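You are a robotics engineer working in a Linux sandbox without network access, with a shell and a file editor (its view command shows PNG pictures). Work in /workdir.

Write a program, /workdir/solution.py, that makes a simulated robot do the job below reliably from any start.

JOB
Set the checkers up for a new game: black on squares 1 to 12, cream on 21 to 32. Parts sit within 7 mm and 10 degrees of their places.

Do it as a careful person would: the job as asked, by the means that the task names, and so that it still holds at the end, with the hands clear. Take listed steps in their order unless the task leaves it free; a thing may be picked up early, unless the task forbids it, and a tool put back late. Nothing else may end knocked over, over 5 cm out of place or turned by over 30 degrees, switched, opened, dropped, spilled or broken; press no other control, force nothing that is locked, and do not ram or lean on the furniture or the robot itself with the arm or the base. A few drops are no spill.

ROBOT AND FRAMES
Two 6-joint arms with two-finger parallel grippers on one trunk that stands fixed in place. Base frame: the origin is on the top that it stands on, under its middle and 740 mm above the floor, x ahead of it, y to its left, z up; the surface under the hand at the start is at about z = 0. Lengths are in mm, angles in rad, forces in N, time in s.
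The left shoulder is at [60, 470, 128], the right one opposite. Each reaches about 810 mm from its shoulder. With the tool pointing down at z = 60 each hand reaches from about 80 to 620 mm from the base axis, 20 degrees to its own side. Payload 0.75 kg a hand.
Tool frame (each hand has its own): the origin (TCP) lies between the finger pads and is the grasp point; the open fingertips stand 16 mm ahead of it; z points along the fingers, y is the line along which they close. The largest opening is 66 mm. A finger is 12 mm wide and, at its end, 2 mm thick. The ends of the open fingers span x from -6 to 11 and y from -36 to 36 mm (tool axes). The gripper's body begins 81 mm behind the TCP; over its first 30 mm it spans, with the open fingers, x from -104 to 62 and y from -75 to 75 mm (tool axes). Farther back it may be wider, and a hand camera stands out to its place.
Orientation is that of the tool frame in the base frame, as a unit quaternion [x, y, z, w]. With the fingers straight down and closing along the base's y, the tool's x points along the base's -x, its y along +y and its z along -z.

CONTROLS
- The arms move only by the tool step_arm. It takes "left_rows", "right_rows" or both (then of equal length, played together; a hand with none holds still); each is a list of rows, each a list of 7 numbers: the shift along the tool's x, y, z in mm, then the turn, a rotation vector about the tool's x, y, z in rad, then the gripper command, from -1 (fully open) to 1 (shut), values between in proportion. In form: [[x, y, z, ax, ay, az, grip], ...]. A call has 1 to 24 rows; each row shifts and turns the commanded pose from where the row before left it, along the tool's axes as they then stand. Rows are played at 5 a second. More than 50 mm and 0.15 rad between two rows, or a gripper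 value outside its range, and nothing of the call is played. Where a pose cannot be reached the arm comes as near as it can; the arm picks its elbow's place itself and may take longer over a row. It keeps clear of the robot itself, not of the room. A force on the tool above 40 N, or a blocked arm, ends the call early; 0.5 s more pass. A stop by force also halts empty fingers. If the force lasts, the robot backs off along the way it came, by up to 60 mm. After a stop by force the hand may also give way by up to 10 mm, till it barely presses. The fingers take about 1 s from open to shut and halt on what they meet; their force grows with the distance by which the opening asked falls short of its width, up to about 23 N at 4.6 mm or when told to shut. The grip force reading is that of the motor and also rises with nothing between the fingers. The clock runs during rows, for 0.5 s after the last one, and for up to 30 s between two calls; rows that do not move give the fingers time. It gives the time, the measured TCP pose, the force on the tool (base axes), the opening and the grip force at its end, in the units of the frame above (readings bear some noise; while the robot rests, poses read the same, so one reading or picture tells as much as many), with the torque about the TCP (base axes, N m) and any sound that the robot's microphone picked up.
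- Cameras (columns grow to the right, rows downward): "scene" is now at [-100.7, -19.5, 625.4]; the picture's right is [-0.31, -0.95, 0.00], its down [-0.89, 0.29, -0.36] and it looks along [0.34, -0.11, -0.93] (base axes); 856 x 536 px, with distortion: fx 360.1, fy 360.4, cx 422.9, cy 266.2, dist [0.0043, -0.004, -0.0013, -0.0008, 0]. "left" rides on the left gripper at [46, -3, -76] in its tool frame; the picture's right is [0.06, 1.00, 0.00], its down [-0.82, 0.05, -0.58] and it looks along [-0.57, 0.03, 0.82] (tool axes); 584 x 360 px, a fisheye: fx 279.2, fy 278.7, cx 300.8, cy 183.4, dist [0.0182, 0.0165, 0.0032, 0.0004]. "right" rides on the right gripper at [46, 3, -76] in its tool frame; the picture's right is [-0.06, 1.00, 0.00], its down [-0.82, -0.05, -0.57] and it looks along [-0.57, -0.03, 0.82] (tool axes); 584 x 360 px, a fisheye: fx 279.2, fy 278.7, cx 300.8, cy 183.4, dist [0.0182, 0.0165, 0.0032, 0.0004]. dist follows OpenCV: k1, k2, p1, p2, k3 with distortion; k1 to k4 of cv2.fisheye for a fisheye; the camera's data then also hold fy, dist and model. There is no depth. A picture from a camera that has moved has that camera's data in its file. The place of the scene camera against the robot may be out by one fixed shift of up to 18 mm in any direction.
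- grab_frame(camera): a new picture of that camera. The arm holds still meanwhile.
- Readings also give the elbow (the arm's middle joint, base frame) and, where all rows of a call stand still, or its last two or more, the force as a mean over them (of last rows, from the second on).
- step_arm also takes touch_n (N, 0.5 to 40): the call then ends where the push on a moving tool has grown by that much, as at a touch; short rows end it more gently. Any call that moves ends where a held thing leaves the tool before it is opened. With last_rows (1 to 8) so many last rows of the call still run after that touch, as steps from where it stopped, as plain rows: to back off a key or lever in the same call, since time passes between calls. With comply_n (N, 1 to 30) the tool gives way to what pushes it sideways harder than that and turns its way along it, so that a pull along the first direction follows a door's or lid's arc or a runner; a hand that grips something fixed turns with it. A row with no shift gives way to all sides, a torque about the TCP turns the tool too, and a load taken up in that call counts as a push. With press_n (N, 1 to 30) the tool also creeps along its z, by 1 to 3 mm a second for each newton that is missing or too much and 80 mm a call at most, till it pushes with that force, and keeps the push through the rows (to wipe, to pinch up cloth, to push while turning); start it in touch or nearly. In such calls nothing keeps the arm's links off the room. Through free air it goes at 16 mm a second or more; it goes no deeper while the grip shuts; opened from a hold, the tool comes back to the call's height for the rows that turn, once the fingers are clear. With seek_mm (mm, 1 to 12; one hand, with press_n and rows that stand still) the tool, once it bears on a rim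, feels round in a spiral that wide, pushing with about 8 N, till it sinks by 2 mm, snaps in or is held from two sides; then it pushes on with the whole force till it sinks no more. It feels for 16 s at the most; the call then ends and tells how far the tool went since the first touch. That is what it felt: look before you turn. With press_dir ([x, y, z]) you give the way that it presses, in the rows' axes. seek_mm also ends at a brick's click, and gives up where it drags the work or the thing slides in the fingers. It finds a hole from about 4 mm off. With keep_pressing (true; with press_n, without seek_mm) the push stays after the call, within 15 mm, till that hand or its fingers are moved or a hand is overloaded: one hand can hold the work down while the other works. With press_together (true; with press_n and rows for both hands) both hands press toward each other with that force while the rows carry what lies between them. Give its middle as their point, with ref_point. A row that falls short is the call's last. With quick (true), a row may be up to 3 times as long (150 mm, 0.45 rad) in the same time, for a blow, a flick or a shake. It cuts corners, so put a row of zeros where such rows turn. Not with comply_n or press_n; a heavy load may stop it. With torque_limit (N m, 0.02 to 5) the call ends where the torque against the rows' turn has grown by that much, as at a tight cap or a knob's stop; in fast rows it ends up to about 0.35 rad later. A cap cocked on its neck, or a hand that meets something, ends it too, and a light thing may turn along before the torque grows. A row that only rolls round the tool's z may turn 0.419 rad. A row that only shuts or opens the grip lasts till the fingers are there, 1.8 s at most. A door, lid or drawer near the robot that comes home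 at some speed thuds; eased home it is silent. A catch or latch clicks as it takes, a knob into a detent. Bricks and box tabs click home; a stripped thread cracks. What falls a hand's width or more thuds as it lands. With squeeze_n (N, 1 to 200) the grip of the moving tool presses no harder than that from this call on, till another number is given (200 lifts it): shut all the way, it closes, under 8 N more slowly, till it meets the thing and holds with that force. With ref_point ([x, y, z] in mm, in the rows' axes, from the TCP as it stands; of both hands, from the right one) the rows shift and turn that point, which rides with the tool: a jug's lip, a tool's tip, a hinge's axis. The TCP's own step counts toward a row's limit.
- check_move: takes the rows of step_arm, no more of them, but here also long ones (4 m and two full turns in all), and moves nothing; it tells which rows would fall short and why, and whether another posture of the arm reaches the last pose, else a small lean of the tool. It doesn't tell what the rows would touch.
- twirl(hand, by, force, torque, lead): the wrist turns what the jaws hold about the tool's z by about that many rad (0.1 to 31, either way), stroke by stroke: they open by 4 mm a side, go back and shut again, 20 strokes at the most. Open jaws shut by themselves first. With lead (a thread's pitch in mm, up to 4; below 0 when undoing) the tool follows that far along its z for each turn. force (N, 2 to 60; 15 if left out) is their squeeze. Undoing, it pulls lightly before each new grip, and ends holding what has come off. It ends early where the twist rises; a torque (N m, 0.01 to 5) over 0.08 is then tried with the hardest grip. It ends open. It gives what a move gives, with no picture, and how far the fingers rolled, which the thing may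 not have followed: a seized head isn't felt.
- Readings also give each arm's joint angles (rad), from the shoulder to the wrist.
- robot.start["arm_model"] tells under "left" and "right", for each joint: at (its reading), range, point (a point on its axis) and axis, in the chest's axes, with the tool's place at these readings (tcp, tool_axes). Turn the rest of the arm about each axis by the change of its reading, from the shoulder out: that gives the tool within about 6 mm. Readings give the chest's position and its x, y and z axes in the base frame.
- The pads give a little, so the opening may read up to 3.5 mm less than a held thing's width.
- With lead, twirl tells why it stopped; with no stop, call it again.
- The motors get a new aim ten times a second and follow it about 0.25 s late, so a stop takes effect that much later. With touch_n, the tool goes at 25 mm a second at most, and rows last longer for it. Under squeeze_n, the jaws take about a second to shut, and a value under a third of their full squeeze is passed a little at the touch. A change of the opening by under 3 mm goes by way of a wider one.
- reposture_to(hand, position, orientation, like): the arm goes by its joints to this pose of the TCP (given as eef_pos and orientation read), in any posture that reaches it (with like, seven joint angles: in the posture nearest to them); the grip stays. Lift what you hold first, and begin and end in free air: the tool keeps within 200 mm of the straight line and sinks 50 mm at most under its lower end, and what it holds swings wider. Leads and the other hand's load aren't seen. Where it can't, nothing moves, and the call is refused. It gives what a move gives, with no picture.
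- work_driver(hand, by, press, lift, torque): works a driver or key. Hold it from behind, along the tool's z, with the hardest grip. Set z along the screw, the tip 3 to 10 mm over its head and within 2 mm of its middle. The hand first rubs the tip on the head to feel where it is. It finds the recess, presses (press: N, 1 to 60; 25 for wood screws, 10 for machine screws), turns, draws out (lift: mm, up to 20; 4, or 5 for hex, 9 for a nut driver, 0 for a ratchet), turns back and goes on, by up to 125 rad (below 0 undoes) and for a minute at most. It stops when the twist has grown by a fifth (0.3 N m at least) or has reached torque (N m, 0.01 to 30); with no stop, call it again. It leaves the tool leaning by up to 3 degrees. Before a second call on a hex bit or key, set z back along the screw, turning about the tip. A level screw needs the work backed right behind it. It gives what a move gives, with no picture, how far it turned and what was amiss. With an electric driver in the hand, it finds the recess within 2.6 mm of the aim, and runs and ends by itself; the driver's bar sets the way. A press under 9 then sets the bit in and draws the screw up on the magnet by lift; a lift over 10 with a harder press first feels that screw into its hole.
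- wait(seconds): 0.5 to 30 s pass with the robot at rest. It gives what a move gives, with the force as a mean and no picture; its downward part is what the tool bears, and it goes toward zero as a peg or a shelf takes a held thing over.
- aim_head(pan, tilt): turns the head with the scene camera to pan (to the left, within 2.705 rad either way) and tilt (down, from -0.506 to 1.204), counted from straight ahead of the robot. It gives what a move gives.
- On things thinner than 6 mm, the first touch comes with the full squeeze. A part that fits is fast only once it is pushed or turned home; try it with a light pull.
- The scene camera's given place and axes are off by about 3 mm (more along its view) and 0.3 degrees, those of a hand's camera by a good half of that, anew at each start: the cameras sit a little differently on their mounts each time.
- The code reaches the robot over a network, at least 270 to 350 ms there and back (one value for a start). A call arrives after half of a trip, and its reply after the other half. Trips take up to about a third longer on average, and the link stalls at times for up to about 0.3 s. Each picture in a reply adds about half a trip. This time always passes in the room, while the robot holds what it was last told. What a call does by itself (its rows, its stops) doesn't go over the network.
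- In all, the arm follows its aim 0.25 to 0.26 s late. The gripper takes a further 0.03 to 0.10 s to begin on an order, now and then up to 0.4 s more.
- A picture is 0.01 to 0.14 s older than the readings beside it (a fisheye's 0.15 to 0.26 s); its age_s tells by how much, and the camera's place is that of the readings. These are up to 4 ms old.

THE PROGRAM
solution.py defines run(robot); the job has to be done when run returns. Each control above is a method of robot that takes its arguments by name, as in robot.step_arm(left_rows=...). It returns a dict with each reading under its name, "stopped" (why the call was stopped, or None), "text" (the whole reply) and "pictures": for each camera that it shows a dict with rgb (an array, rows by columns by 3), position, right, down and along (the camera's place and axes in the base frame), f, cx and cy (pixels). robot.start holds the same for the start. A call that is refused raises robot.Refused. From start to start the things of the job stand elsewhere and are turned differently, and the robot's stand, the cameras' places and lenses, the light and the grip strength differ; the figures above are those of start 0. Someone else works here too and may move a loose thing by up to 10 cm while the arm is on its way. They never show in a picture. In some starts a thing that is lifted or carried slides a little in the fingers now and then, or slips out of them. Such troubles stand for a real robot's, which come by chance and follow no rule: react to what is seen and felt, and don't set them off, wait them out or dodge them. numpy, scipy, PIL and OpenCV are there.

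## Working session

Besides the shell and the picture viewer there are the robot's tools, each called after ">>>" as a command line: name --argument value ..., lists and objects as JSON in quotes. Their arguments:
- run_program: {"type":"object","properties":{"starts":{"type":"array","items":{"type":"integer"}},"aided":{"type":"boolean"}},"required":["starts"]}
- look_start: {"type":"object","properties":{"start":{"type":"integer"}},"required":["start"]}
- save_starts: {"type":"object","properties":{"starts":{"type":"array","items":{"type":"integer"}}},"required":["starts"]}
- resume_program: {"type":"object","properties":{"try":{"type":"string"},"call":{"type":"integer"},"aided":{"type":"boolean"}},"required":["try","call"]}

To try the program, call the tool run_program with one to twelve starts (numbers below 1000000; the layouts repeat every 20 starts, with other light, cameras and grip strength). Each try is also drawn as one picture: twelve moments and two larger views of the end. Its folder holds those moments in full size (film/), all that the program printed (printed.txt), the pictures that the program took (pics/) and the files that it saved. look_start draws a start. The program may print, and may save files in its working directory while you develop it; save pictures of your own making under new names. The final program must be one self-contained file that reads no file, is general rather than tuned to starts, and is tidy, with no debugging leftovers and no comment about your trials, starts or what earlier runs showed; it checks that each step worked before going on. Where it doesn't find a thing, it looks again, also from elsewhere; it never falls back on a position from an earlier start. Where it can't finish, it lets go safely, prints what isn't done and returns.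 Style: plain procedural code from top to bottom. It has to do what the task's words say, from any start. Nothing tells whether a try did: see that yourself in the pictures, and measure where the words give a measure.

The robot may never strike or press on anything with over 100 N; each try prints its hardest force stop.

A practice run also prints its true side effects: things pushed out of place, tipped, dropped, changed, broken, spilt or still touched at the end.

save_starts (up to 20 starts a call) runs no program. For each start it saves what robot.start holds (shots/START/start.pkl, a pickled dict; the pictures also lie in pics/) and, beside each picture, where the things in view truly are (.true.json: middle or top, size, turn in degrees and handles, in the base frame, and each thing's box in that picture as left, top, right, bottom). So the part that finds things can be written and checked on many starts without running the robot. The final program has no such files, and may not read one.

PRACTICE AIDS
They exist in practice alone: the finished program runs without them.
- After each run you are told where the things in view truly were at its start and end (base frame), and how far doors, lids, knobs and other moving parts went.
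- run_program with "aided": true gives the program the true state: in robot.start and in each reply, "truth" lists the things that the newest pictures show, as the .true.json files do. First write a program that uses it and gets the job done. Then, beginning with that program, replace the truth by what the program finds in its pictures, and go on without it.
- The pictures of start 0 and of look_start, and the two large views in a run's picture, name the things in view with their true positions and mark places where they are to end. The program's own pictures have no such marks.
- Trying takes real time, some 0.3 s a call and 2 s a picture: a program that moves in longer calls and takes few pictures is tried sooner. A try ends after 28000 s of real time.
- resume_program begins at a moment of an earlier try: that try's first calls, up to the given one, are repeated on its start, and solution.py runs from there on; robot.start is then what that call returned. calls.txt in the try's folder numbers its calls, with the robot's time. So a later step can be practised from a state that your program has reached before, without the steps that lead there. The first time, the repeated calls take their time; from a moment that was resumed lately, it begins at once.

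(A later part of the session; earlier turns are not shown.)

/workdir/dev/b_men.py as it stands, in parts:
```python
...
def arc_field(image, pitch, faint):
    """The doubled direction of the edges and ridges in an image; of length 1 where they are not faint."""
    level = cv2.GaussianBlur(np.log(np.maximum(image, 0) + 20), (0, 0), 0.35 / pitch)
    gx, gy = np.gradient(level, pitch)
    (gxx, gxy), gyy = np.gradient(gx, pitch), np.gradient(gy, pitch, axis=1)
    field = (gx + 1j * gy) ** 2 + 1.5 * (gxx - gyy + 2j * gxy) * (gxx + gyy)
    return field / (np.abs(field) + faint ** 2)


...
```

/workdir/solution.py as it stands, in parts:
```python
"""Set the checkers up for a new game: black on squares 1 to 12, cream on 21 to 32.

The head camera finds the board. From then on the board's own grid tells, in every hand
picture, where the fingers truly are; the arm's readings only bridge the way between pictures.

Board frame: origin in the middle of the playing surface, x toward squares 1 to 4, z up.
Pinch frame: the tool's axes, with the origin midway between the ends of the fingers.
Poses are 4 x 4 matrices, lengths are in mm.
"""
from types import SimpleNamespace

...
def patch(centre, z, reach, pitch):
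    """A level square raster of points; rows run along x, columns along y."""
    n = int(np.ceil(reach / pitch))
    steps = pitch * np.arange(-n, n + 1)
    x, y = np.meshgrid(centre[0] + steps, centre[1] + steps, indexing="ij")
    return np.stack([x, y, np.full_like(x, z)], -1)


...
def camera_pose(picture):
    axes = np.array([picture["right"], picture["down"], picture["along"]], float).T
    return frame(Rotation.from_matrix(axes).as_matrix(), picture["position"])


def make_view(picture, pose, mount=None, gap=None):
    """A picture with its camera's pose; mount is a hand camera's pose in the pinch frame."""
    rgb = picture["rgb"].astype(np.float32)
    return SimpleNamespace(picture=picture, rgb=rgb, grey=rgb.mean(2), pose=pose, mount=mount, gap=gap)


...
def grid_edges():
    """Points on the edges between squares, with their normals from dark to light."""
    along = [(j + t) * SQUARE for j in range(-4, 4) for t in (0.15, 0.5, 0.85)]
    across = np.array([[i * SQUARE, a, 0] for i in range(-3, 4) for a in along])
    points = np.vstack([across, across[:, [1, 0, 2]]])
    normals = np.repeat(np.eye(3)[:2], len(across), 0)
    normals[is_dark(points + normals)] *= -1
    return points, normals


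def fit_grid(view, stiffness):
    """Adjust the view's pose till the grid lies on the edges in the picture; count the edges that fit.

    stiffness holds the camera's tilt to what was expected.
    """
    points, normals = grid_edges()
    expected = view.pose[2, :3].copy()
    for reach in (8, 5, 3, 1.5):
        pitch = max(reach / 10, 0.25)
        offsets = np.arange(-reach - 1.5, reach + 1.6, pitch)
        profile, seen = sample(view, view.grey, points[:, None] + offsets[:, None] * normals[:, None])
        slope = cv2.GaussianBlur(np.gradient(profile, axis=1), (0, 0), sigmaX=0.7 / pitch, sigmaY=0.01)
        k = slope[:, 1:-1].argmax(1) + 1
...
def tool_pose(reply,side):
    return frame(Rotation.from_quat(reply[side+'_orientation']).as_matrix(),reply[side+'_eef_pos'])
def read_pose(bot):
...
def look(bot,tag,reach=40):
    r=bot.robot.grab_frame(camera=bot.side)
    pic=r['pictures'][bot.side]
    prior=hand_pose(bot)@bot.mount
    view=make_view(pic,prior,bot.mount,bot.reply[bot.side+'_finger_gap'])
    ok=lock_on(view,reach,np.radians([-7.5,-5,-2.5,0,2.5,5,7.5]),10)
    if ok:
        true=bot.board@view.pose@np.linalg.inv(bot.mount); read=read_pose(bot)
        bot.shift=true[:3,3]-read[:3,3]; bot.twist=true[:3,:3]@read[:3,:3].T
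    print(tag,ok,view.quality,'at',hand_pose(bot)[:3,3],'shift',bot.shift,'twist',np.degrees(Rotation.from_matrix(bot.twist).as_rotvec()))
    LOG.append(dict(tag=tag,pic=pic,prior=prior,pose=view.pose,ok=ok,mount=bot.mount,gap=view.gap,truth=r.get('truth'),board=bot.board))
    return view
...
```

View /tmp/a.png

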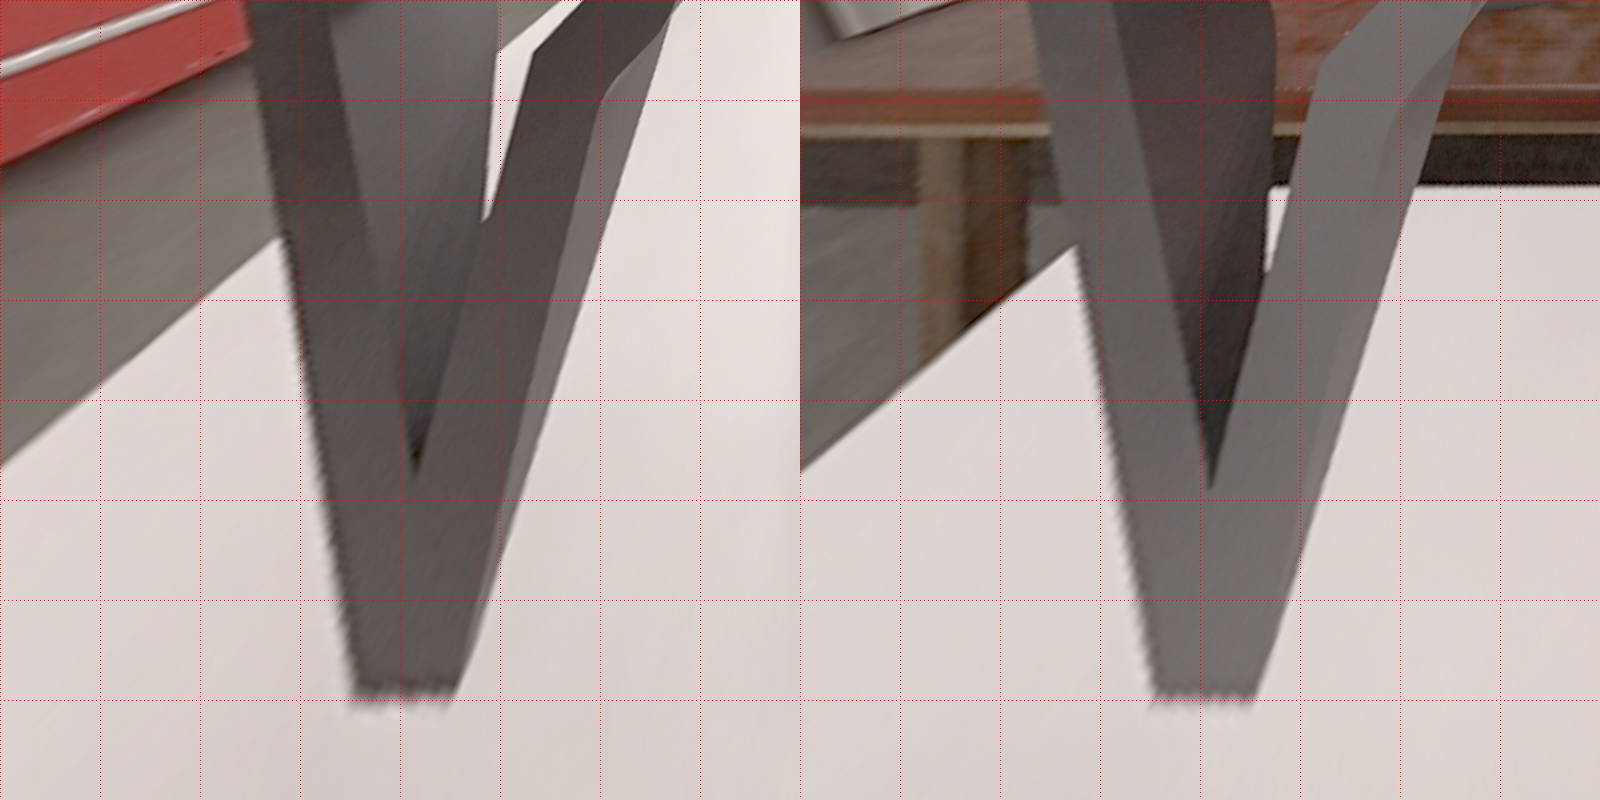

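```bash
cd /workdir && cat > dev/main.py <<'E'
"""Set the checkers up for a new game: black on squares 1 to 12, cream on 21 to 32.

The head camera finds the board. From then on the board's own grid tells, in every hand
picture, where the fingers truly are; the arm's readings only bridge the way between pictures.
The men are moved one at a time, and after anything unexpected the whole board is looked over anew.

Board frame: origin in the middle of the playing surface, x from one player to the other, z up.
Pinch frame: the tool's axes, with the origin midway between the ends of the fingers.
Poses are 4 x 4 matrices, lengths are in mm.
"""
from types import SimpleNamespace

import cv2
import numpy as np
from scipy.optimize import least_squares
from scipy.spatial.transform import Rotation

SQUARE = 27.75
FIELD = 4 * SQUARE              # half the width of the playing field
BOARD = 125.0                   # half the width of the board with its rim
RIM = 2.0                       # height of the rim
TABLE = -18.0                   # height of the table
MAN_RADIUS = 10.5
MAN_HEIGHT = 5.5
HOMES = {"black": range(1, 13), "cream": range(21, 33)}
AT_HOME = 4.5                   # a man farther than this from its square's middle is set anew

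PINCH = np.array([4.0, 0.0, 16.0])      # the pinch point in the tool frame
DOWN = np.diag([-1.0, 1.0, -1.0])       # the tool's axes with the fingers straight down
PAD = 5.0                       # half the width of a finger's end
FULL_GAP = 66.0
WORK_GAP = 38.0
TIP_HEIGHT = 1.3                # fingers that touch the board would drag it along
TRAVEL_HEIGHT = 32.0


# ---------------------------------------------------------------- geometry

def frame(axes, origin):
    pose = np.eye(4)
    pose[:3, :3], pose[:3, 3] = axes, origin
    return pose


def transform(pose, points):
    return np.asarray(points) @ pose[:3, :3].T + pose[:3, 3]


def turn(yaw):
    return Rotation.from_euler("z", yaw).as_matrix()


def yaw_of(pose):
    return np.arctan2(pose[1, 0], pose[0, 0])


def apart(a, b):
    return np.linalg.norm(np.asarray(a)[..., :2] - np.asarray(b)[..., :2], axis=-1)


def extent(points):
    """How far out from the board's middle the points lie, along the board's axes."""
    return np.abs(np.asarray(points)[..., :2]).max(-1)


def square_centre(number, facing):
    """facing is 1 where squares 1 to 4 lie toward +x, else -1."""
    row, k = divmod(number - 1, 4)
    return facing * SQUARE * np.array([3.5 - row, 2 * k + row % 2 - 3.5, 0])


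def patch(centre, z, reach, pitch):
    """A level square raster of points; rows run along x, columns along y."""
    n = int(np.ceil(reach / pitch))
    steps = pitch * np.arange(-n, n + 1)
    x, y = np.meshgrid(centre[0] + steps, centre[1] + steps, indexing="ij")
    return np.stack([x, y, np.full_like(x, z)], -1)


# ---------------------------------------------------------------- pictures

def camera_pose(picture):
    axes = np.array([picture["right"], picture["down"], picture["along"]], float).T
    return frame(Rotation.from_matrix(axes).as_matrix(), picture["position"])


def make_view(picture, pose, mount=None, gap=None):
    """A picture with its camera's pose; mount is a hand camera's pose in the pinch frame."""
    return SimpleNamespace(picture=picture, grey=picture["rgb"].mean(2, dtype=np.float32), pose=pose, mount=mount, gap=gap)


def sample(view, points):
    """The grey values at a raster of points, and which of the points are in plain sight."""
    picture, k = view.picture, view.picture["dist"]
    rays = (points - view.pose[:3, 3]) @ view.pose[:3, :3]
    x, y = (rays[..., i] / np.maximum(rays[..., 2], 1e-3) for i in (0, 1))
    r2 = np.minimum(x * x + y * y, 4.0) + 1e-12
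    if picture["model"] == "fisheye":
        t = np.arctan(np.sqrt(r2))
        scale = t * np.polyval([*k[::-1], 1], t * t) / np.sqrt(r2)
        u, v = x * scale, y * scale
    else:
        scale = np.polyval([k[4], k[1], k[0], 1], r2)
        u = x * scale + 2 * k[2] * x * y + k[3] * (r2 + 2 * x * x)
        v = y * scale + 2 * k[3] * x * y + k[2] * (r2 + 2 * y * y)
    u = (picture["f"] * u + picture["cx"]).astype(np.float32)
    v = (picture["fy"] * v + picture["cy"]).astype(np.float32)
    grey = np.maximum(cv2.remap(view.grey, u, v, cv2.INTER_CUBIC, borderMode=cv2.BORDER_REPLICATE), 0)
    seen = (r2 < 2.6) & (u > 1) & (v > 1) & (u < view.grey.shape[1] - 2) & (v < view.grey.shape[0] - 2)
    if view.mount is not None:
        seen &= ~behind_fingers(view, rays)
    return grey, seen


def behind_fingers(view, rays):
    """Which of a hand camera's rays meet the fingers, or a man that they hold."""
    rays = rays @ view.mount[:3, :3].T
    hit = view.mount[:3, 3] - rays * view.mount[2, 3] / np.maximum(rays[..., 2:], 1e-3)
    ahead, beside = -hit[..., 0], np.abs(hit[..., 1]) - view.gap / 2
    fingers = (ahead > 0.2 * beside - PAD - 3) & (beside > np.maximum(ahead - PAD, 0) * (0.04 + 0.0064 * view.gap) - 1.5)
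    return fingers | ((view.gap < 2.4 * MAN_RADIUS) & (apart(hit, (0, 0)) < 1.5 * MAN_RADIUS))


def measure_mount(picture, mount):
    """A hand camera's true pose in the pinch frame, from the outlines of the wide open fingers.

    None unless both stand out against plain, bright ground.
    """
    view, corners = make_view(picture, mount), []
    for side in (1, -1):
        points = patch((0, side * FULL_GAP / 2), 0, 10, 0.1)[:, ::side]
        grey, _ = sample(view, points)
        dark, bright = np.percentile(grey, [10, 75])
        finger = grey < (dark + bright) / 2
        if bright < 1.6 * dark + 10 or finger[-1].any() or finger[:, 0].any():
            return None
        corner = np.flatnonzero(finger.any(1))[-1]
        edge = points[0, finger[max(corner - 70, 0):corner - 20].argmax(1), 1]
        if edge.std() > 0.3:
            return None
        corners.append([points[corner, 0, 0] - PAD, edge.mean(), 0])
    skew, spacing, _ = np.subtract(*corners)
    if abs(skew) > 1 or abs(spacing - FULL_GAP) > 4:
        return None
    return frame(mount[:3, :3], (mount[:3, 3] - np.mean(corners, 0)) * FULL_GAP / spacing - [0, 0, 0.2])


# ---------------------------------------------------------------- finding the board

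def search_grid(view, reach, yaws):
    """The pose, within reach of the origin, at which the 49 inner corners of the grid show best."""
    pitch = SQUARE / 12
    grey, seen = sample(view, patch((0, 0), 0, reach + 1.5 * FIELD, pitch))
    level = np.log(cv2.GaussianBlur(grey, (0, 0), 0.5) + 10)
    middle, n = len(level) // 2, int(reach / pitch)
    distance = apart(patch((0, 0), 0, n, 1), (0, 0)) * pitch
    best, found = -np.inf, None
    for yaw in yaws:
        warp = cv2.getRotationMatrix2D((middle, middle), -np.degrees(yaw), 1)
        image = cv2.warpAffine(level, warp, level.shape)
        valid = cv2.erode(cv2.warpAffine(seen.astype(np.float32), warp, level.shape), np.ones((5, 5)))[2:-2, 2:-2] > 0.9
        diagonals = (image[:-4, :-4], image[4:, 4:]), (image[:-4, 4:], image[4:, :-4])
        corner = [valid * (np.clip(4 * np.minimum(*light) - 2 * np.maximum(*light) - sum(dark), 0, 1) - 0.4)
                  for light, dark in (diagonals, diagonals[::-1])]
        total = np.zeros(distance.shape, np.float32)
        for i in range(-3, 4):
            for j in range(-3, 4):
                row, col = middle - 2 - n + 12 * i, middle - 2 - n + 12 * j
                total += corner[(i + j) % 2][row:row + 2 * n + 1, col:col + 2 * n + 1]
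        total = cv2.GaussianBlur(total, (0, 0), 1.2) - 0.6 * distance / reach
        i, j = np.unravel_index(total.argmax(), total.shape)
        if total[i, j] > best:
            best, found = total[i, j], frame(turn(yaw), turn(yaw) @ [(i - n) * pitch, (j - n) * pitch, 0])
    return found


def grid_edges():
    """Points on the edges between squares, with their normals from dark to light."""
    along = [(j + t) * SQUARE for j in range(-4, 4) for t in (0.15, 0.5, 0.85)]
    across = np.array([[i * SQUARE, a, 0] for i in range(-3, 4) for a in along])
    points = np.vstack([across, across[:, [1, 0, 2]]])
    normals = np.repeat(np.eye(3)[:2], len(across), 0)
    normals[np.floor((points + normals) / SQUARE).sum(1) % 2 == 1] *= -1
    return points, normals


def edges_in_sight(view):
    return sample(view, grid_edges()[0][None])[1].sum()


def fit_grid(view, stiffness):
    """Adjust the view's pose till the grid lies on the edges in the picture; count the edges that fit.

    stiffness holds the camera's tilt to what was expected.
    """
    points, normals = grid_edges()
    expected = view.pose[2, :3].copy()
    for reach in (8, 5, 3, 1.5):
        pitch = max(reach / 10, 0.25)
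        offsets = np.arange(-reach - 1.5, reach + 1.6, pitch)
        profile, seen = sample(view, points[:, None] + offsets[:, None] * normals[:, None])
        slope = cv2.GaussianBlur(np.gradient(profile, axis=1), (0, 0), sigmaX=0.7 / pitch, sigmaY=0.01)
        k = slope[:, 1:-1].argmax(1) + 1
        before, peak, after = (slope[np.arange(len(k)), k + d] for d in (-1, 0, 1))
        offset = offsets[k] + pitch * np.clip((before - after) / np.minimum(before - 2 * peak + after, -1e-6) / 2, -1, 1)
        use = seen.all(1) & (np.abs(offset) < reach)
        if use.sum() < 12:
            return 0
        use &= peak >= 0.3 * np.percentile(peak[use], 70)
        rays = (points + offset[:, None] * normals - view.pose[:3, 3])[use] @ view.pose[:3, :3]

        def adjusted(x):
            return frame(Rotation.from_rotvec(x[3:] / 200).as_matrix() @ view.pose[:3, :3], view.pose[:3, 3] + x[:3])

        def misfit(x):
            pose = adjusted(x)
            ways = rays @ pose[:3, :3].T
            hits = pose[:3, 3] - ways * pose[2, 3] / ways[:, 2:]
            off = ((hits - points[use]) * normals[use]).sum(1)
            return np.append(off / np.hypot(1, 4 * off / reach), stiffness * (pose[2, :3] - expected))

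        fit = least_squares(misfit, np.zeros(6), max_nfev=30)
        view.pose = adjusted(fit.x)
    return (np.abs(fit.fun[:-3]) < 0.3).sum()


def lock_on(view, reach, max_yaw, stiffness):
    """Correct the view's pose by the grid, if that shows within reach and max_yaw degrees of its expected place."""
    expected = view.pose
    view.pose = np.linalg.inv(search_grid(view, reach, np.radians(np.arange(-max_yaw, max_yaw + 1, 2.5)))) @ view.pose
    fit_grid(view, stiffness)
    recount = search_grid(view, 2.2 * SQUARE, [0])
    view.pose[:3, 3] -= SQUARE * np.round(recount[:3, 3] / SQUARE)
    if fit_grid(view, stiffness) >= max(30, 0.35 * edges_in_sight(view)):
        return True
    view.pose = expected
    return False


def read_facing(views, men):
    """Which way round the board lies: each number is printed in the corner toward square 4."""
    votes = []
    for number in range(1, 33):
        centre = square_centre(number, 1)
        if all(apart(man.place, centre) > 2 * MAN_RADIUS for man in men):
            for view in views:
                corners = [sample(view, patch(centre + side * np.array([8, 8, 0]), 0, 4, 0.5)) for side in (1, -1)]
                if all(seen.all() for _, seen in corners):
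                    votes.append(corners[0][0].std() - corners[1][0].std())
    return 1 if np.sign(votes).sum() >= 0 else -1


# ---------------------------------------------------------------- finding the men

def arc_field(grey, pitch, faint):
    """The doubled direction of the edges and ridges in an image; of length 1 where they are not faint."""
    level = cv2.GaussianBlur(np.log(grey + 20), (0, 0), 0.35 / pitch)
    gx, gy = np.gradient(level, pitch)
    (gxx, gxy), gyy = np.gradient(gx, pitch), np.gradient(gy, pitch, axis=1)
    field = (gx + 1j * gy) ** 2 + 1.5 * (gxx - gyy + 2j * gxy) * (gxx + gyy)
    return field / (np.abs(field) + faint ** 2)


def find_rings(views, points, faint):
    """The men whose tops lie in a raster of points, told by their concentric rings; the clearest first.

    Only slanting arcs count, so the board's own edges do not. Views from straight above weigh most.
    """
    pitch = apart(points[0, 0], points[0, 1])
    arcs, blend, total = 0, 0, 1e-9
    for view in views:
        grey, seen = sample(view, points)
        sight = view.pose[:3, 3] - points
        steep = sight[..., 2] ** 2 / (sight ** 2).sum(-1)
        weight = cv2.erode(seen.astype(np.float32), np.ones((5, 5))) * steep ** 8
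        field = arc_field(grey, pitch, faint)
        arcs = arcs + weight * np.array([field.imag, (field ** 2 / (np.abs(field) + 1e-6)).imag])
        blend, total = blend + weight * grey, total + weight
    x, y, _ = patch((0, 0), 0, MAN_RADIUS + 1, pitch).transpose(2, 0, 1)
    disc = (np.hypot(x, y) > 3) & (np.hypot(x, y) < MAN_RADIUS + 0.7)
    rings = sum(cv2.filter2D(part / total, -1, disc * np.sin(n * np.arctan2(y, x)) / disc.sum(), borderType=cv2.BORDER_CONSTANT)
                for n, part in zip((2, 4), arcs))
    blend, men = blend / total, []
    while rings.max() > 0.28:
        strength = rings.max()
        distance = apart(points, points.reshape(-1, 3)[rings.argmax()])
        top = points[(distance < 3) & (rings > 0.8 * strength)].mean(0)
        bright = np.percentile(blend[distance < 8], 30) / max(np.percentile(blend[distance < 30], 85), 1)
        men.append(SimpleNamespace(place=top - [0, 0, MAN_HEIGHT], colour="cream" if bright > 0.62 else "black", strength=strength, bright=bright))
        rings[distance < 1.3 * MAN_RADIUS] = 0
    return men


def men_on_board(views, centre=(0, 0), reach=BOARD + 5):
    men = find_rings(views, patch(centre, MAN_HEIGHT, reach, 0.6), 0.03)
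    return [man for man in men if extent(man.place) < BOARD - 3]


def men_on_table(views, centre, reach):
    men = find_rings(views, patch(centre, TABLE + MAN_HEIGHT, reach, 0.8), 0.012)
    return [man for man in men if extent(man.place) > BOARD + MAN_RADIUS / 2]


def men_round(view, place):
    """The men in one view that lie near a place, on the same level."""
    return (men_on_table if place[2] < TABLE / 2 else men_on_board)([view], place, 50)


def nearest(men, place, reach):
    man = min(men, key=lambda man: apart(man.place, place), default=None)
    return man if man is not None and apart(man.place, place) < reach else None


# ---------------------------------------------------------------- moving a hand

def tool_pose(reply, side):
    """The pinch frame in the base frame, as the motors read it."""
    tool = frame(Rotation.from_quat(reply[side + "_orientation"]).as_matrix(), reply[side + "_eef_pos"])
    return tool @ frame(np.eye(3), PINCH)


def new_hand(robot, side):
    """A hand's state: its commanded (aim) and read poses, and the error (twist, shift) of the readings."""
    read = tool_pose(robot.start, side)
    return SimpleNamespace(
        robot=robot, side=side, aim=read, read=read, twist=np.eye(3), shift=np.zeros(3),
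        asked_gap=FULL_GAP, gap=FULL_GAP, held=None, board=None, facing=None, mount=None,
        nominal_mount=np.linalg.inv(read) @ camera_pose(robot.start["pictures"][side]))


def true_pose(hand):
    """The pinch frame in the board frame."""
    return np.linalg.inv(hand.board) @ frame(hand.twist @ hand.read[:3, :3], hand.read[:3, 3] + hand.shift)


def tip_height(hand):
    corners = [[x, y * (hand.gap / 2 + 1), 0] for x in (-PAD, PAD) for y in (-1, 1)]
    return transform(true_pose(hand), corners)[:, 2].min()


def hand_axes(hand, yaw):
    """In the board frame, the axes of a hand that points down and is turned by yaw from the robot's x."""
    return turn(yaw - yaw_of(hand.board)) @ DOWN


def aim_for(hand, place, yaw):
    pose = hand.board @ frame(hand_axes(hand, yaw), place)
    return frame(hand.twist.T @ pose[:3, :3], pose[:3, 3] - hand.shift)


def rows_to(hand, goal, stride):
    """The rows of a straight way from the hand's aim to the goal; the wrist turns through its middle position."""
    start, goal = (pose @ frame(np.eye(3), -PINCH) for pose in (hand.aim, goal))
    middle = frame(turn((yaw_of(start[:3, :3] @ DOWN) + yaw_of(goal[:3, :3] @ DOWN)) / 2) @ DOWN, (start + goal)[:3, 3] / 2)
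    poses = [start, middle, goal] if start[:3, 0] @ goal[:3, 0] < 0 else [start, goal]
    rows = []
    for a, b in zip(poses, poses[1:]):
        spin = Rotation.from_matrix(a[:3, :3].T @ b[:3, :3]).as_rotvec()
        way = (b - a)[:3, 3] @ a[:3, :3]
        n = int(max(1, np.ceil(np.linalg.norm(way) / stride), np.ceil(np.linalg.norm(spin) / 0.14)))
        rows += [[*(way @ Rotation.from_rotvec(spin * i / n).as_matrix() / n), *(spin / n)] for i in range(n)]
    return rows


def with_grip(hand, rows):
    return [[*map(float, row), 1 - 2 * hand.asked_gap / FULL_GAP] for row in rows]


def within_reach(hand, goal):
    rows = with_grip(hand, rows_to(hand, goal, 50))[:24]
    return hand.side + " hand would fall short" not in hand.robot.check_move(**{hand.side + "_rows": rows})


def drive(hand, goal, stride=30, **options):
    """Move the hand's aim to the goal; False if the move was stopped on the way."""
    rows = with_grip(hand, rows_to(hand, goal, stride) + [np.zeros(6)])
    for i in range(0, len(rows), 24):
        reply = hand.robot.step_arm(**{hand.side + "_rows": rows[i:i + 24]}, **options)
        hand.read, hand.gap = tool_pose(reply, hand.side), reply[hand.side + "_finger_gap"]
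        if reply["stopped"]:
            hand.aim = hand.read
            return False
    hand.aim = goal
    return True


def nudge(hand, step, stride=5, **options):
    """Shift the hand's aim by a step in the board frame."""
    return drive(hand, frame(hand.aim[:3, :3], hand.aim[:3, 3] + hand.board[:3, :3] @ step), stride, **options)


def set_gap(hand, gap):
    hand.asked_gap = gap
    return drive(hand, hand.aim)


def rise(hand, height):
    """Lift the aim straight up to a height over the board, if it lies lower."""
    short = height - (hand.aim[2, 3] + hand.shift[2] - hand.board[2, 3])
    return short < 1 or nudge(hand, [0, 0, short], 10)


def travel(hand, place, height, yaw=0.0):
    """Go, clear of all men, to a height over a place."""
    return rise(hand, TRAVEL_HEIGHT) and drive(hand, aim_for(hand, [*place[:2], height], yaw))


def descend(hand, place, height):
    """Lower the fingers over a place to a height, in ever shorter steps; False if they are held up."""
    slack = 0.0
    for _ in range(10):
        above = tip_height(hand) - height
        if above < 0.6:
            break
        step = max(0.7 * above, min(above, 1.5))
        if not nudge(hand, [*(place - true_pose(hand)[:3, 3])[:2], -step]):
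            return False
        sunk = above - (tip_height(hand) - height)
        slack = slack + step if sunk < 0.3 else 0.0
        if slack > 4 and above < MAN_HEIGHT + 1:
            break
    return tip_height(hand) - height < 1.5


def withdraw(hand):
    """Take the hand to its own side, out of the way of the other one and of the head camera."""
    rest = np.array([330, 430 if hand.side == "left" else -430, 235])
    drive(hand, frame(hand.aim[:3, :3], [*hand.aim[:2, 3], max(hand.aim[2, 3], 120)]))
    drive(hand, frame(DOWN, rest))


# ---------------------------------------------------------------- looking

def grab(robot, camera):
    return robot.grab_frame(camera=camera)["pictures"][camera]


def look(hand, leeway=10):
    """A hand picture, with the readings' error taken from the grid in it; None if the board is not where it was."""
    picture = grab(hand.robot, hand.side)
    hand.read = camera_pose(picture) @ np.linalg.inv(hand.nominal_mount)
    expected = true_pose(hand)
    view = make_view(picture, expected @ hand.mount, hand.mount, hand.gap)
    if edges_in_sight(view) < 60:
        return view
    if not lock_on(view, 30 + leeway, 7.5, 10):
        return None
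    found = view.pose @ np.linalg.inv(hand.mount)
    if apart(found[:3, 3], expected[:3, 3]) > leeway:
        return None
    found = hand.board @ found
    hand.twist, hand.shift = found[:3, :3] @ hand.read[:3, :3].T, found[:3, 3] - hand.read[:3, 3]
    return view


def find_board(robot):
    """The board's pose in the base frame, by the head camera, which looks about if need be; else None."""
    guess = frame(np.eye(3), [300, 0, -TABLE])
    for head in (None, (0.0, 1.1), (-0.6, 1.1), (0.6, 1.1), (0.0, 0.8)):
        if head:
            robot.aim_head(pan=head[0], tilt=head[1])
        picture = grab(robot, "scene")
        view = make_view(picture, np.linalg.inv(guess) @ camera_pose(picture))
        if lock_on(view, 450, 90, 2000):
            board = camera_pose(picture) @ np.linalg.inv(view.pose)
            return frame(turn(yaw_of(board)), [*board[:2, 3], -TABLE])
    return None


def calibrate(hand):
    """Measure where the hand's camera sits, over bare table; False if no such spot was found."""
    for x, y in ((0, 0), (-40, 40), (40, 40), (40, -40), (-40, -40)):
        if drive(hand, frame(DOWN, [300 + x, (400 + y) * (1 if hand.side == "left" else -1), 150])):
            hand.mount = measure_mount(grab(hand.robot, hand.side), hand.nominal_mount)
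        if hand.mount is not None:
            return True
    return False


def views_from(hand, places, height, leeway):
    """Views from places given along the robot's axes from the board's middle; None if the board has moved."""
    views = []
    for x, y in places:
        place = [x, y, height] @ hand.board[:3, :3]
        if within_reach(hand, aim_for(hand, place, 0.0)) and travel(hand, place, height):
            views.append(look(hand, leeway))
            if views[-1] is None:
                return None
    return views


def survey(hand, wide):
    """All men on and round the board, with wide also those far from it; None if the board has moved."""
    rise(hand, TRAVEL_HEIGHT)
    if hand.held is None:
        set_gap(hand, FULL_GAP)
    high = views_from(hand, [(-100, 0)], 200, 45)
    low = high and views_from(hand, [(-75, 55), (-5, 55), (65, 55), (65, -55), (-5, -55), (-75, -55)], 85, 10)
    if not low:
        return None
    men = men_on_board(low)
    hand.facing = read_facing(low, men)
    if wide:
        high += views_from(hand, [(-130, -150), (0, -190), (150, -170), (170, 0), (150, 170), (0, 190), (-130, 120)], 150, 15) or []
    return men + men_on_table(high + low, (0, 0), 380 if wide else 260)


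# ---------------------------------------------------------------- choosing

def footprint(hand, place, yaw, height):
    """The ground that the fingers sweep as they shut round a place, at a height above their ends."""
    x = np.linspace(-PAD - 0.15 * height, PAD + 0.25 * height, 5)
    y = np.linspace(MAN_RADIUS, WORK_GAP / 2 + 2 + 0.3 * height, 5)
    points = np.stack(np.meshgrid(x, [*y, *-y], [0]), -1).reshape(-1, 3)
    return transform(frame(hand_axes(hand, yaw), place), points)


def room_from_men(hand, place, yaw, others):
    fingers = footprint(hand, place, yaw, MAN_HEIGHT)
    return min((apart(fingers, man.place).min() - MAN_RADIUS for man in others), default=np.inf)


def room_from_edge(hand, place, yaw):
    """On the table, the fingers' distance from the board's wall; on the board, that from its rim."""
    if place[2] < TABLE / 2:
        return extent(footprint(hand, place, yaw, RIM - TABLE)).min() - BOARD
    return FIELD - extent(footprint(hand, place, yaw, RIM)).max()


def choose_yaw(hand, place, others):
    """The turn of the hand that leaves the fingers most room and keeps the board in view; None if out of reach."""
    def merit(yaw):
        inward = hand_axes(hand, yaw)[:2, 0] @ place[:2] / FIELD
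        edge = np.clip(room_from_edge(hand, place, yaw), -20 if place[2] < TABLE / 2 else -1, 6)
        return min(room_from_men(hand, place, yaw, others), 8) + edge + 0.3 * inward - abs(yaw)

    for yaw in sorted(np.radians(np.arange(-90, 91, 15)), key=merit, reverse=True)[:6]:
        if within_reach(hand, aim_for(hand, place, yaw)):
            return yaw
    return None


def open_homes(men, facing):
    """The squares that still lack their man, as (number, colour)."""
    return [(number, colour) for colour, numbers in HOMES.items() for number in numbers
            if not any(man.colour == colour and apart(man.place, square_centre(number, facing)) < AT_HOME for man in men)]


def is_free(place, others):
    return nearest(others, place, 2 * MAN_RADIUS + 2) is None


def without(men, man):
    return [other for other in men if other is not man]


def next_move(hand, men):
    """A man and the place to set it on; None if nothing is left that can be done."""
    homes = open_homes(men, hand.facing)
    on_board = [man for man in men if man.place[2] > TABLE / 2]
    strays = [man for man in on_board if all(apart(man.place, square_centre(number, hand.facing)) >= AT_HOME for number in HOMES[man.colour])]
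    moves = []
    for man in [hand.held] if hand.held else men:
        places = [square_centre(number, hand.facing) for number, colour in homes if colour == man.colour]
        if man is hand.held or any(man is stray for stray in strays):
            moves += [(apart(man.place, place), man, place) for place in places]
            if man is hand.held or any(apart(man.place, square_centre(number, hand.facing)) < 2 * MAN_RADIUS + 2 for number, _ in homes):
                moves += [(2000 + apart(man.place, place), man, place) for place in (square_centre(n, hand.facing) for n in range(13, 21))]
        elif man.place[2] < TABLE / 2 and len(places) > sum(stray.colour == man.colour for stray in strays):
            moves += [(1000 + apart(man.place, place) + TABLE_SIDE * transform(hand.board, man.place)[1], man, place) for place in places]
    moves = [move for move in moves if is_free(move[2], without(men, move[1]))]
    return min(moves, key=lambda move: move[0])[1:] if moves else None


TABLE_SIDE = 2


# ---------------------------------------------------------------- moving a man

def is_holding(hand):
    return 1.4 * MAN_RADIUS < hand.gap < 2.3 * MAN_RADIUS


def as_expected(seen, men, place):
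    """Whether no man has turned up near a place since the board was looked over."""
    return all(nearest(men, man.place, 6) for man in seen if apart(man.place, place) < 36 and man.strength > 0.35)


def sight_man(hand, man, men):
    """Look at a man from where the hand is and note its place; False if things do not lie as they did."""
    view = look(hand)
    seen = men_round(view, man.place) if view else []
    found = nearest(seen, man.place, 10)
    if found is None or found.colour != man.colour:
        return False
    man.place = found.place
    return as_expected(seen, men, man.place)


def floor_height(hand, place, yaw):
    return RIM if room_from_edge(hand, place, yaw) < 0 else 0.0


def pick_up(hand, man, men):
    """Take a man into the fingers and lift it; False if that did not work."""
    yaw = choose_yaw(hand, man.place, without(men, man))
    hand.asked_gap = WORK_GAP
    if yaw is None or not (travel(hand, man.place, TRAVEL_HEIGHT, yaw) and sight_man(hand, man, men)):
        return False
    if man.place[2] < TABLE / 2:
        if not (descend(hand, man.place, 5) and sight_man(hand, man, men) and descend(hand, man.place, TABLE + 9) and sight_man(hand, man, men)):
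            return False
        if not descend(hand, man.place, TABLE + 5):
            return False
        nudge(hand, [0, 0, -12], 1, touch_n=6)
    else:
        if not (descend(hand, man.place, MAN_HEIGHT + 3) and sight_man(hand, man, men)):
            return False
        if not descend(hand, man.place, floor_height(hand, man.place, yaw) + TIP_HEIGHT):
            return False
        nudge(hand, [0, 0, 2.5])
    set_gap(hand, 0)
    if not is_holding(hand):
        set_gap(hand, WORK_GAP)
        return False
    hand.held = man
    man.grip_depth = man.place[2] + MAN_HEIGHT - true_pose(hand)[2, 3]
    return rise(hand, TRAVEL_HEIGHT) and is_holding(hand)


def held_offset(hand, view):
    """Where the held man's middle lies in the pinch frame; None if no man shows between the fingers."""
    points = patch((0, 0), -np.clip(hand.held.grip_depth, 2, MAN_HEIGHT), 20, 0.4)
    man = nearest(find_rings([make_view(view.picture, hand.mount)], points, 0.02), (0, 0), 9)
    return None if man is None else man.place * [1, 1, 0]


def put_down(hand, place, men):
    """Set the held man on a place and see that it lies there; False if that did not work."""
    man, others = hand.held, without(men, hand.held)
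    yaw = choose_yaw(hand, place, others)
    if yaw is None:
        return False
    axes = hand_axes(hand, yaw)
    if not travel(hand, place - 20 * axes[:, 0], TRAVEL_HEIGHT, yaw):
        return False
    view = look(hand)
    if view is None or not is_holding(hand) or not as_expected(men_round(view, place), others, place):
        return False
    offset = held_offset(hand, view)
    spot = place if offset is None else place - axes @ offset
    if not (travel(hand, spot, TRAVEL_HEIGHT, yaw) and descend(hand, spot, MAN_HEIGHT + 3)):
        return False
    view = look(hand)
    if view is None or not is_holding(hand):
        return False
    offset = held_offset(hand, view)
    spot = spot if offset is None else place - axes @ offset
    if not descend(hand, spot, max(floor_height(hand, place, yaw) + TIP_HEIGHT, MAN_HEIGHT - man.grip_depth + 0.3)):
        return False
    nudge(hand, [0, 0, 2.5])
    set_gap(hand, WORK_GAP)
    hand.held, man.place = None, place
    return rise(hand, TRAVEL_HEIGHT) and sight_man(hand, man, men)


# ---------------------------------------------------------------- the job

def set_up(hand):
    """Move men till the board is set up; returns what is not done, or None."""
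    men, wide, undone = None, False, "the board could not be looked over"
    for _ in range(40):
        if not is_holding(hand):
            hand.held = None
        fresh = men is None
        if fresh:
            men = survey(hand, wide)
        if men is None:
            withdraw(hand)
            hand.board = find_board(hand.robot)
            if hand.board is None:
                return "the board is no longer to be seen"
            continue
        homes = open_homes(men, hand.facing)
        undone = "squares %s lack their men" % [number for number, _ in homes] if homes else None
        move = next_move(hand, men)
        if move is None:
            if fresh and (wide or not homes):
                break
            men, wide = None, bool(homes)
        elif not ((hand.held or pick_up(hand, move[0], men)) and put_down(hand, move[1], men)):
            men = None
    return undone


def run(robot):
    hands = [new_hand(robot, side) for side in ("left", "right")]
    for hand in hands:
        withdraw(hand)
    board = find_board(robot)
    if board is None:
        print("Not done: the board is not to be seen.")
        return
    hand = hands[0] if board[1, 3] > 0 else hands[1]
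    hand.board = board
    undone = set_up(hand) if calibrate(hand) else "the hand's camera does not show the fingers"
    withdraw(hand)
    print("Not done: %s." % undone if undone else "The checkers are set up.")
E
cat > dev/debug.py <<'E'


# ======== debugging wrapper (development only)
import pickle, time, traceback
np.set_printoptions(suppress=True, precision=1, linewidth=200)
LOG=[]; TXT=[]; DEPTH=[0]; NCALL=[0]
def say(*a):
    TXT.append('%3d '%NCALL[0]+'  '*DEPTH[0]+' '.join(str(x) for x in a))
def fm(m):
    return None if m is None else '%s(%.1f,%.1f,%.0f|%.2f,%.2f)'%(m.colour[0],*m.place,getattr(m,'strength',0),getattr(m,'bright',0))
def fa(x):
    if isinstance(x,SimpleNamespace):
        if hasattr(x,'colour'): return fm(x)
        if hasattr(x,'picture'): return 'view'
        return ''
    if isinstance(x,(list,tuple)) and len(x) and isinstance(x[0],SimpleNamespace): return '['+' '.join(fa(i) for i in x)+']'
    if isinstance(x,(float,np.floating)): return '%.2f'%x
    if isinstance(x,np.ndarray) and x.shape==(4,4): return 'pose%s'%x[:3,3]
    return str(x)
def wrapf(name,enter=False,args=True):
    f=globals()[name]
    def g(*a,**k):
        s=' '.join(fa(x) for x in a if not (isinstance(x,list) and len(x)>5)) if args else ''
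        if enter: say('>',name,s)
        DEPTH[0]+=enter
        try: r=f(*a,**k)
        finally: DEPTH[0]-=enter
        say('<' if enter else '',name,'' if enter else s,'=',fa(r))
        return r
    globals()[name]=g
for n in ('survey','pick_up','put_down','sight_man','descend'): wrapf(n,True)
for n in ('next_move','choose_yaw','held_offset','men_round','find_board','as_expected'): wrapf(n)
wrapf('measure_mount',args=False)
_drive=drive
def drive(hand,goal,stride=30,**o):
    a=hand.aim; r=_drive(hand,goal,stride,**o)
    if hand.board is not None:
        P=true_pose(hand); tilt=np.degrees(P[:2,2])
        say('drive',(goal-a)[:3,3],'-> at',P[:3,3],'tip %.1f'%tip_height(hand),'lag',(hand.read-hand.aim)[:3,3],'tilt',tilt,'gap %.1f'%hand.gap,'' if r else 'STOPPED')
    return r
_look=look
def look(hand,*a):
    old=hand.shift; v=_look(hand,*a); pic=LAST[0]
    vv=v or make_view(pic,true_pose(hand)@hand.mount,hand.mount,hand.gap)
    say('look #%d'%len(LOG),'LOST' if v is None else '','n',edges_in_sight(vv),'at',true_pose(hand)[:3,3],'tip %.1f'%tip_height(hand),'dshift',hand.shift-old,'twist',np.degrees(Rotation.from_matrix(hand.twist).as_rotvec()))
    LOG.append(dict(pic=pic,pose=vv.pose,ok=v is not None,mount=hand.mount,gap=hand.gap,board=hand.board,call=NCALL[0]))
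    return v
LAST=[None]
class Spy:
    def __init__(s,r): s.r=r; s.start=r.start; s.Refused=r.Refused
    def __getattr__(s,n):
        f=getattr(s.r,n)
        def g(**k):
            NCALL[0]+=1
            out=f(**k)
            if n=='grab_frame': LAST[0]=out['pictures'][k['camera']]
            if out.get('stopped'): say('!! stopped:',out['stopped'])
            if n=='check_move' and 'short' in out['text']: say('!! check',out['text'][:200].replace('\n',' | '))
            for key in out:
                if 'sound' in key or 'heard' in key: say('!!',key,out[key])
            return out
        return g
_run=run
def run(robot):
    try: _run(Spy(robot))
    except Exception: print(traceback.format_exc()[-900:])
    open('trace.txt','w').write('\n'.join(TXT)+'\n')
    pickle.dump([{k:v for k,v in l.items() if k!='pic'}|{'pic':{k:v for k,v in l['pic'].items()}} for l in LOG],open('log.pkl','wb'))
    print('calls',NCALL[0],'surveys',sum('> survey' in t for t in TXT),'picks',sum('> pick_up' in t for t in TXT),'fails',sum(t.endswith('= False') and ('< pick_up' in t or '< put_down' in t) for t in TXT),'cpu %.0f'%time.process_time())
E
cat dev/main.py dev/debug.py > solution.py
cat > dev/t13.py <<'E'
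import sys,time; sys.path.insert(0,'dev')
from main import *
import pickle
np.set_printoptions(suppress=True,precision=2,linewidth=200)
D=pickle.load(open('dev/data.pkl','rb'))
def V(l): return make_view(l['pic'],l['pose'],l['mount'],l['gap'])
for s in D:
    vs=[V(l) for l in D[s] if l['tag']=='low']; t=time.time()
    men=men_on_board(vs); t1=time.time()-t
    tm=men_on_table(vs+[V(D[s][0])],(0,0),260)
    m=measure_mount(D[s][14]['pic'],D[s][14]['mount'])
    b=[x.bright for x in men if x.colour=='black']; c=[x.bright for x in men if x.colour=='cream']
    print(s,len(b),len(c),round(max(b),2),round(min(c),2),read_facing(vs,men),[n for n,_ in open_homes(men,1)],[(x.colour,x.place[:2].round().tolist(),round(float(x.strength),2),round(float(x.bright),2)) for x in tm],m[:3,3]-D[s][14]['mount'][:3,3],'%.1f %.1f'%(t1,time.time()-t))
E
python dev/t13.py; df -h . | tail -1; du -sh runs
```

```text
0 12 11 0.35 1.11 1 [5, 9, 10, 11, 12, 21, 23, 26, 28] [('cream', [-84.0, 189.0], 0.64, 1.01), ('black', [-4.0, 259.0], 0.41, 0.2), ('cream', [119.0, -139.0], 0.31, 0.75)] [ 1.71 -0.74 -1.49] 4.4 16.1
3 12 11 0.38 1.05 1 [5, 9, 10, 11, 12, 21, 23, 26, 28] [('cream', [164.0, -165.0], 0.47, 1.01), ('cream', [156.0, 173.0], 0.47, 1.0), ('black', [-1.0, 226.0], 0.47, 0.21)] [1.62 0.68 1.51] 0.9 5.8
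5 12 11 0.34 1.06 1 [5, 9, 10, 11, 12, 21, 23, 26, 28] [('cream', [8.0, -145.0], 0.75, 0.9), ('cream', [47.0, 246.0], 0.72, 0.97)] [ 0.09 -0.95  0.14] 0.8 4.6
8 12 11 0.3 1.07 1 [5, 9, 10, 11, 12, 21, 23, 26, 28] [('cream', [111.0, -191.0], 0.73, 0.98)] [-0.95 -0.5  -0.76] 0.7 6.1
10 12 11 0.34 1.07 1 [5, 9, 10, 11, 12, 21, 23, 26, 28] [('cream', [95.0, -187.0], 0.73, 1.04), ('black', [92.0, 166.0], 0.59, 0.21)] [-0.5  -0.37 -0.97] 0.7 7.2
14 12 11 0.35 1.06 1 [5, 9, 10, 11, 12, 21, 23, 26, 28] [('cream', [159.0, 173.0], 0.41, 1.03)] [-0.11  0.03 -1.27] 0.7 3.1
16 12 11 0.4 1.1 1 [5, 9, 10, 11, 12, 21, 23, 26, 28] [('black', [-17.0, 224.0], 0.51, 0.25), ('cream', [111.0, -139.0], 0.3, 0.88)] [ 0.72 -1.82  1.43] 0.6 5.2
18 12 11 0.33 1.08 1 [5, 9, 10, 11, 12, 21, 23, 26, 28] [('cream', [83.0, -168.0], 0.85, 1.03), ('black', [-147.0, 214.0], 0.29, 0.0)] [-0.18 -0.11 -0.45] 0.7 4.3
/dev/vda        252G  1.9G   80G   3% /
314M	runs
```

>>> run_program --starts '[18,3]'

```text
start 18: the program ran to its end; ended at 22 s after 17 calls; force stops 0; side effects: none; picture: runs/008_start18/film.png
truly, at the start (base frame, mm): checker middle [351.0, -262.0, 21.0], turned 4.0 degrees; checker middle [351.0, -206.0, 21.0], turned -68.0 degrees; checker middle [352.0, -151.0, 21.0], turned -33.0 degrees; checker middle [351.0, -95.0, 21.0], turned -170.0 degrees; checker middle [323.0, -178.0, 21.0], turned -28.0 degrees; checker middle [323.0, -123.0, 21.0], turned 18.0 degrees; checker middle [324.0, -68.0, 21.0], turned 91.0 degrees; checker middle [156.0, -234.0, 21.0], turned 104.0 degrees; checker middle [157.0, -178.0, 21.0], turned -132.0 degrees; checker middle [158.0, -123.0, 21.0], turned -86.0 degrees; checker middle [158.0, -68.0, 21.0], turned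 -5.0 degrees; checker middle [184.0, -262.0, 21.0], turned -61.0 degrees; checker middle [184.0, -151.0, 21.0], turned -107.0 degrees; checker middle [212.0, -178.0, 21.0], turned -17.0 degrees; checker middle [214.0, -68.0, 21.0], turned -79.0 degrees; checker middle [270.0, -234.0, 21.0], turned -128.0 degrees
truly, at the end (base frame, mm): checker middle [351.0, -262.0, 21.0], turned 4.0 degrees; checker middle [351.0, -206.0, 21.0], turned -68.0 degrees; checker middle [352.0, -151.0, 21.0], turned -33.0 degrees; checker middle [351.0, -95.0, 21.0], turned -170.0 degrees; checker middle [323.0, -178.0, 21.0], turned -28.0 degrees; checker middle [323.0, -123.0, 21.0], turned 18.0 degrees; checker middle [324.0, -68.0, 21.0], turned 91.0 degrees; checker middle [156.0, -234.0, 21.0], turned 104.0 degrees; checker middle [157.0, -178.0, 21.0], turned -132.0 degrees; checker middle [158.0, -123.0, 21.0], turned -86.0 degrees; checker middle [158.0, -68.0, 21.0], turned -5.0 degrees; checker middle [184.0, -262.0, 21.0], turned -61.0 degrees; checker middle [184.0, -151.0, 21.0], turned -107.0 degrees; checker middle [212.0, -178.0, 21.0], turned -17.0 degrees; checker middle [214.0, -68.0, 21.0], turned -79.0 degrees; checker middle [270.0, -234.0, 21.0], turned -128.0 degrees
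Not done: the hand's camera does not show the fingers.
calls 17 surveys 0 picks 0 fails 0 cpu 3

start 3: the program ran to its end; ended at 451 s after 357 calls; force stops 0; side effects: none; picture: runs/008_start3/film.png
truly, at the start (base frame, mm): checker middle [351.0, -262.0, 21.0], turned 4.0 degrees; checker middle [351.0, -206.0, 21.0], turned -68.0 degrees; checker middle [351.0, -151.0, 21.0], turned -33.0 degrees; checker middle [351.0, -95.0, 21.0], turned -170.0 degrees; checker middle [323.0, -179.0, 21.0], turned -28.0 degrees; checker middle [323.0, -123.0, 21.0], turned 18.0 degrees; checker middle [324.0, -68.0, 21.0], turned 91.0 degrees; checker middle [156.0, -234.0, 21.0], turned 104.0 degrees; checker middle [157.0, -179.0, 21.0], turned -132.0 degrees; checker middle [158.0, -123.0, 21.0], turned -86.0 degrees; checker middle [158.0, -68.0, 21.0], turned -5.0 degrees; checker middle [184.0, -262.0, 21.0], turned -61.0 degrees; checker middle [184.0, -151.0, 21.0], turned -107.0 degrees; checker middle [212.0, -179.0, 21.0], turned -17.0 degrees; checker middle [214.0, -68.0, 21.0], turned -79.0 degrees; checker middle [270.0, -234.0, 21.0], turned -128.0 degrees
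truly, at the end (base frame, mm): checker middle [347.0, -289.0, 21.0], turned 5.0 degrees; checker middle [346.0, -234.0, 21.0], turned -67.0 degrees; checker middle [346.0, -178.0, 21.0], turned -32.0 degrees; checker middle [345.0, -123.0, 21.0], turned -169.0 degrees; checker middle [318.0, -206.0, 21.0], turned -27.0 degrees; checker middle [317.0, -151.0, 21.0], turned 19.0 degrees; checker middle [317.0, -96.0, 21.0], turned 92.0 degrees; checker middle [152.0, -264.0, 21.0], turned 105.0 degrees; checker middle [152.0, -209.0, 21.0], turned -131.0 degrees; checker middle [152.0, -153.0, 21.0], turned -85.0 degrees; checker middle [151.0, -98.0, 21.0], turned -5.0 degrees; checker middle [179.0, -291.0, 21.0], turned -61.0 degrees; checker middle [178.0, -180.0, 21.0], turned -106.0 degrees; checker middle [207.0, -208.0, 21.0], turned -16.0 degrees; checker middle [207.0, -97.0, 21.0], turned -78.0 degrees; checker middle [289.0, -293.0, 21.0], turned -37.0 degrees
The checkers are set up.
calls 357 surveys 5 picks 9 fails 3 cpu 35
```

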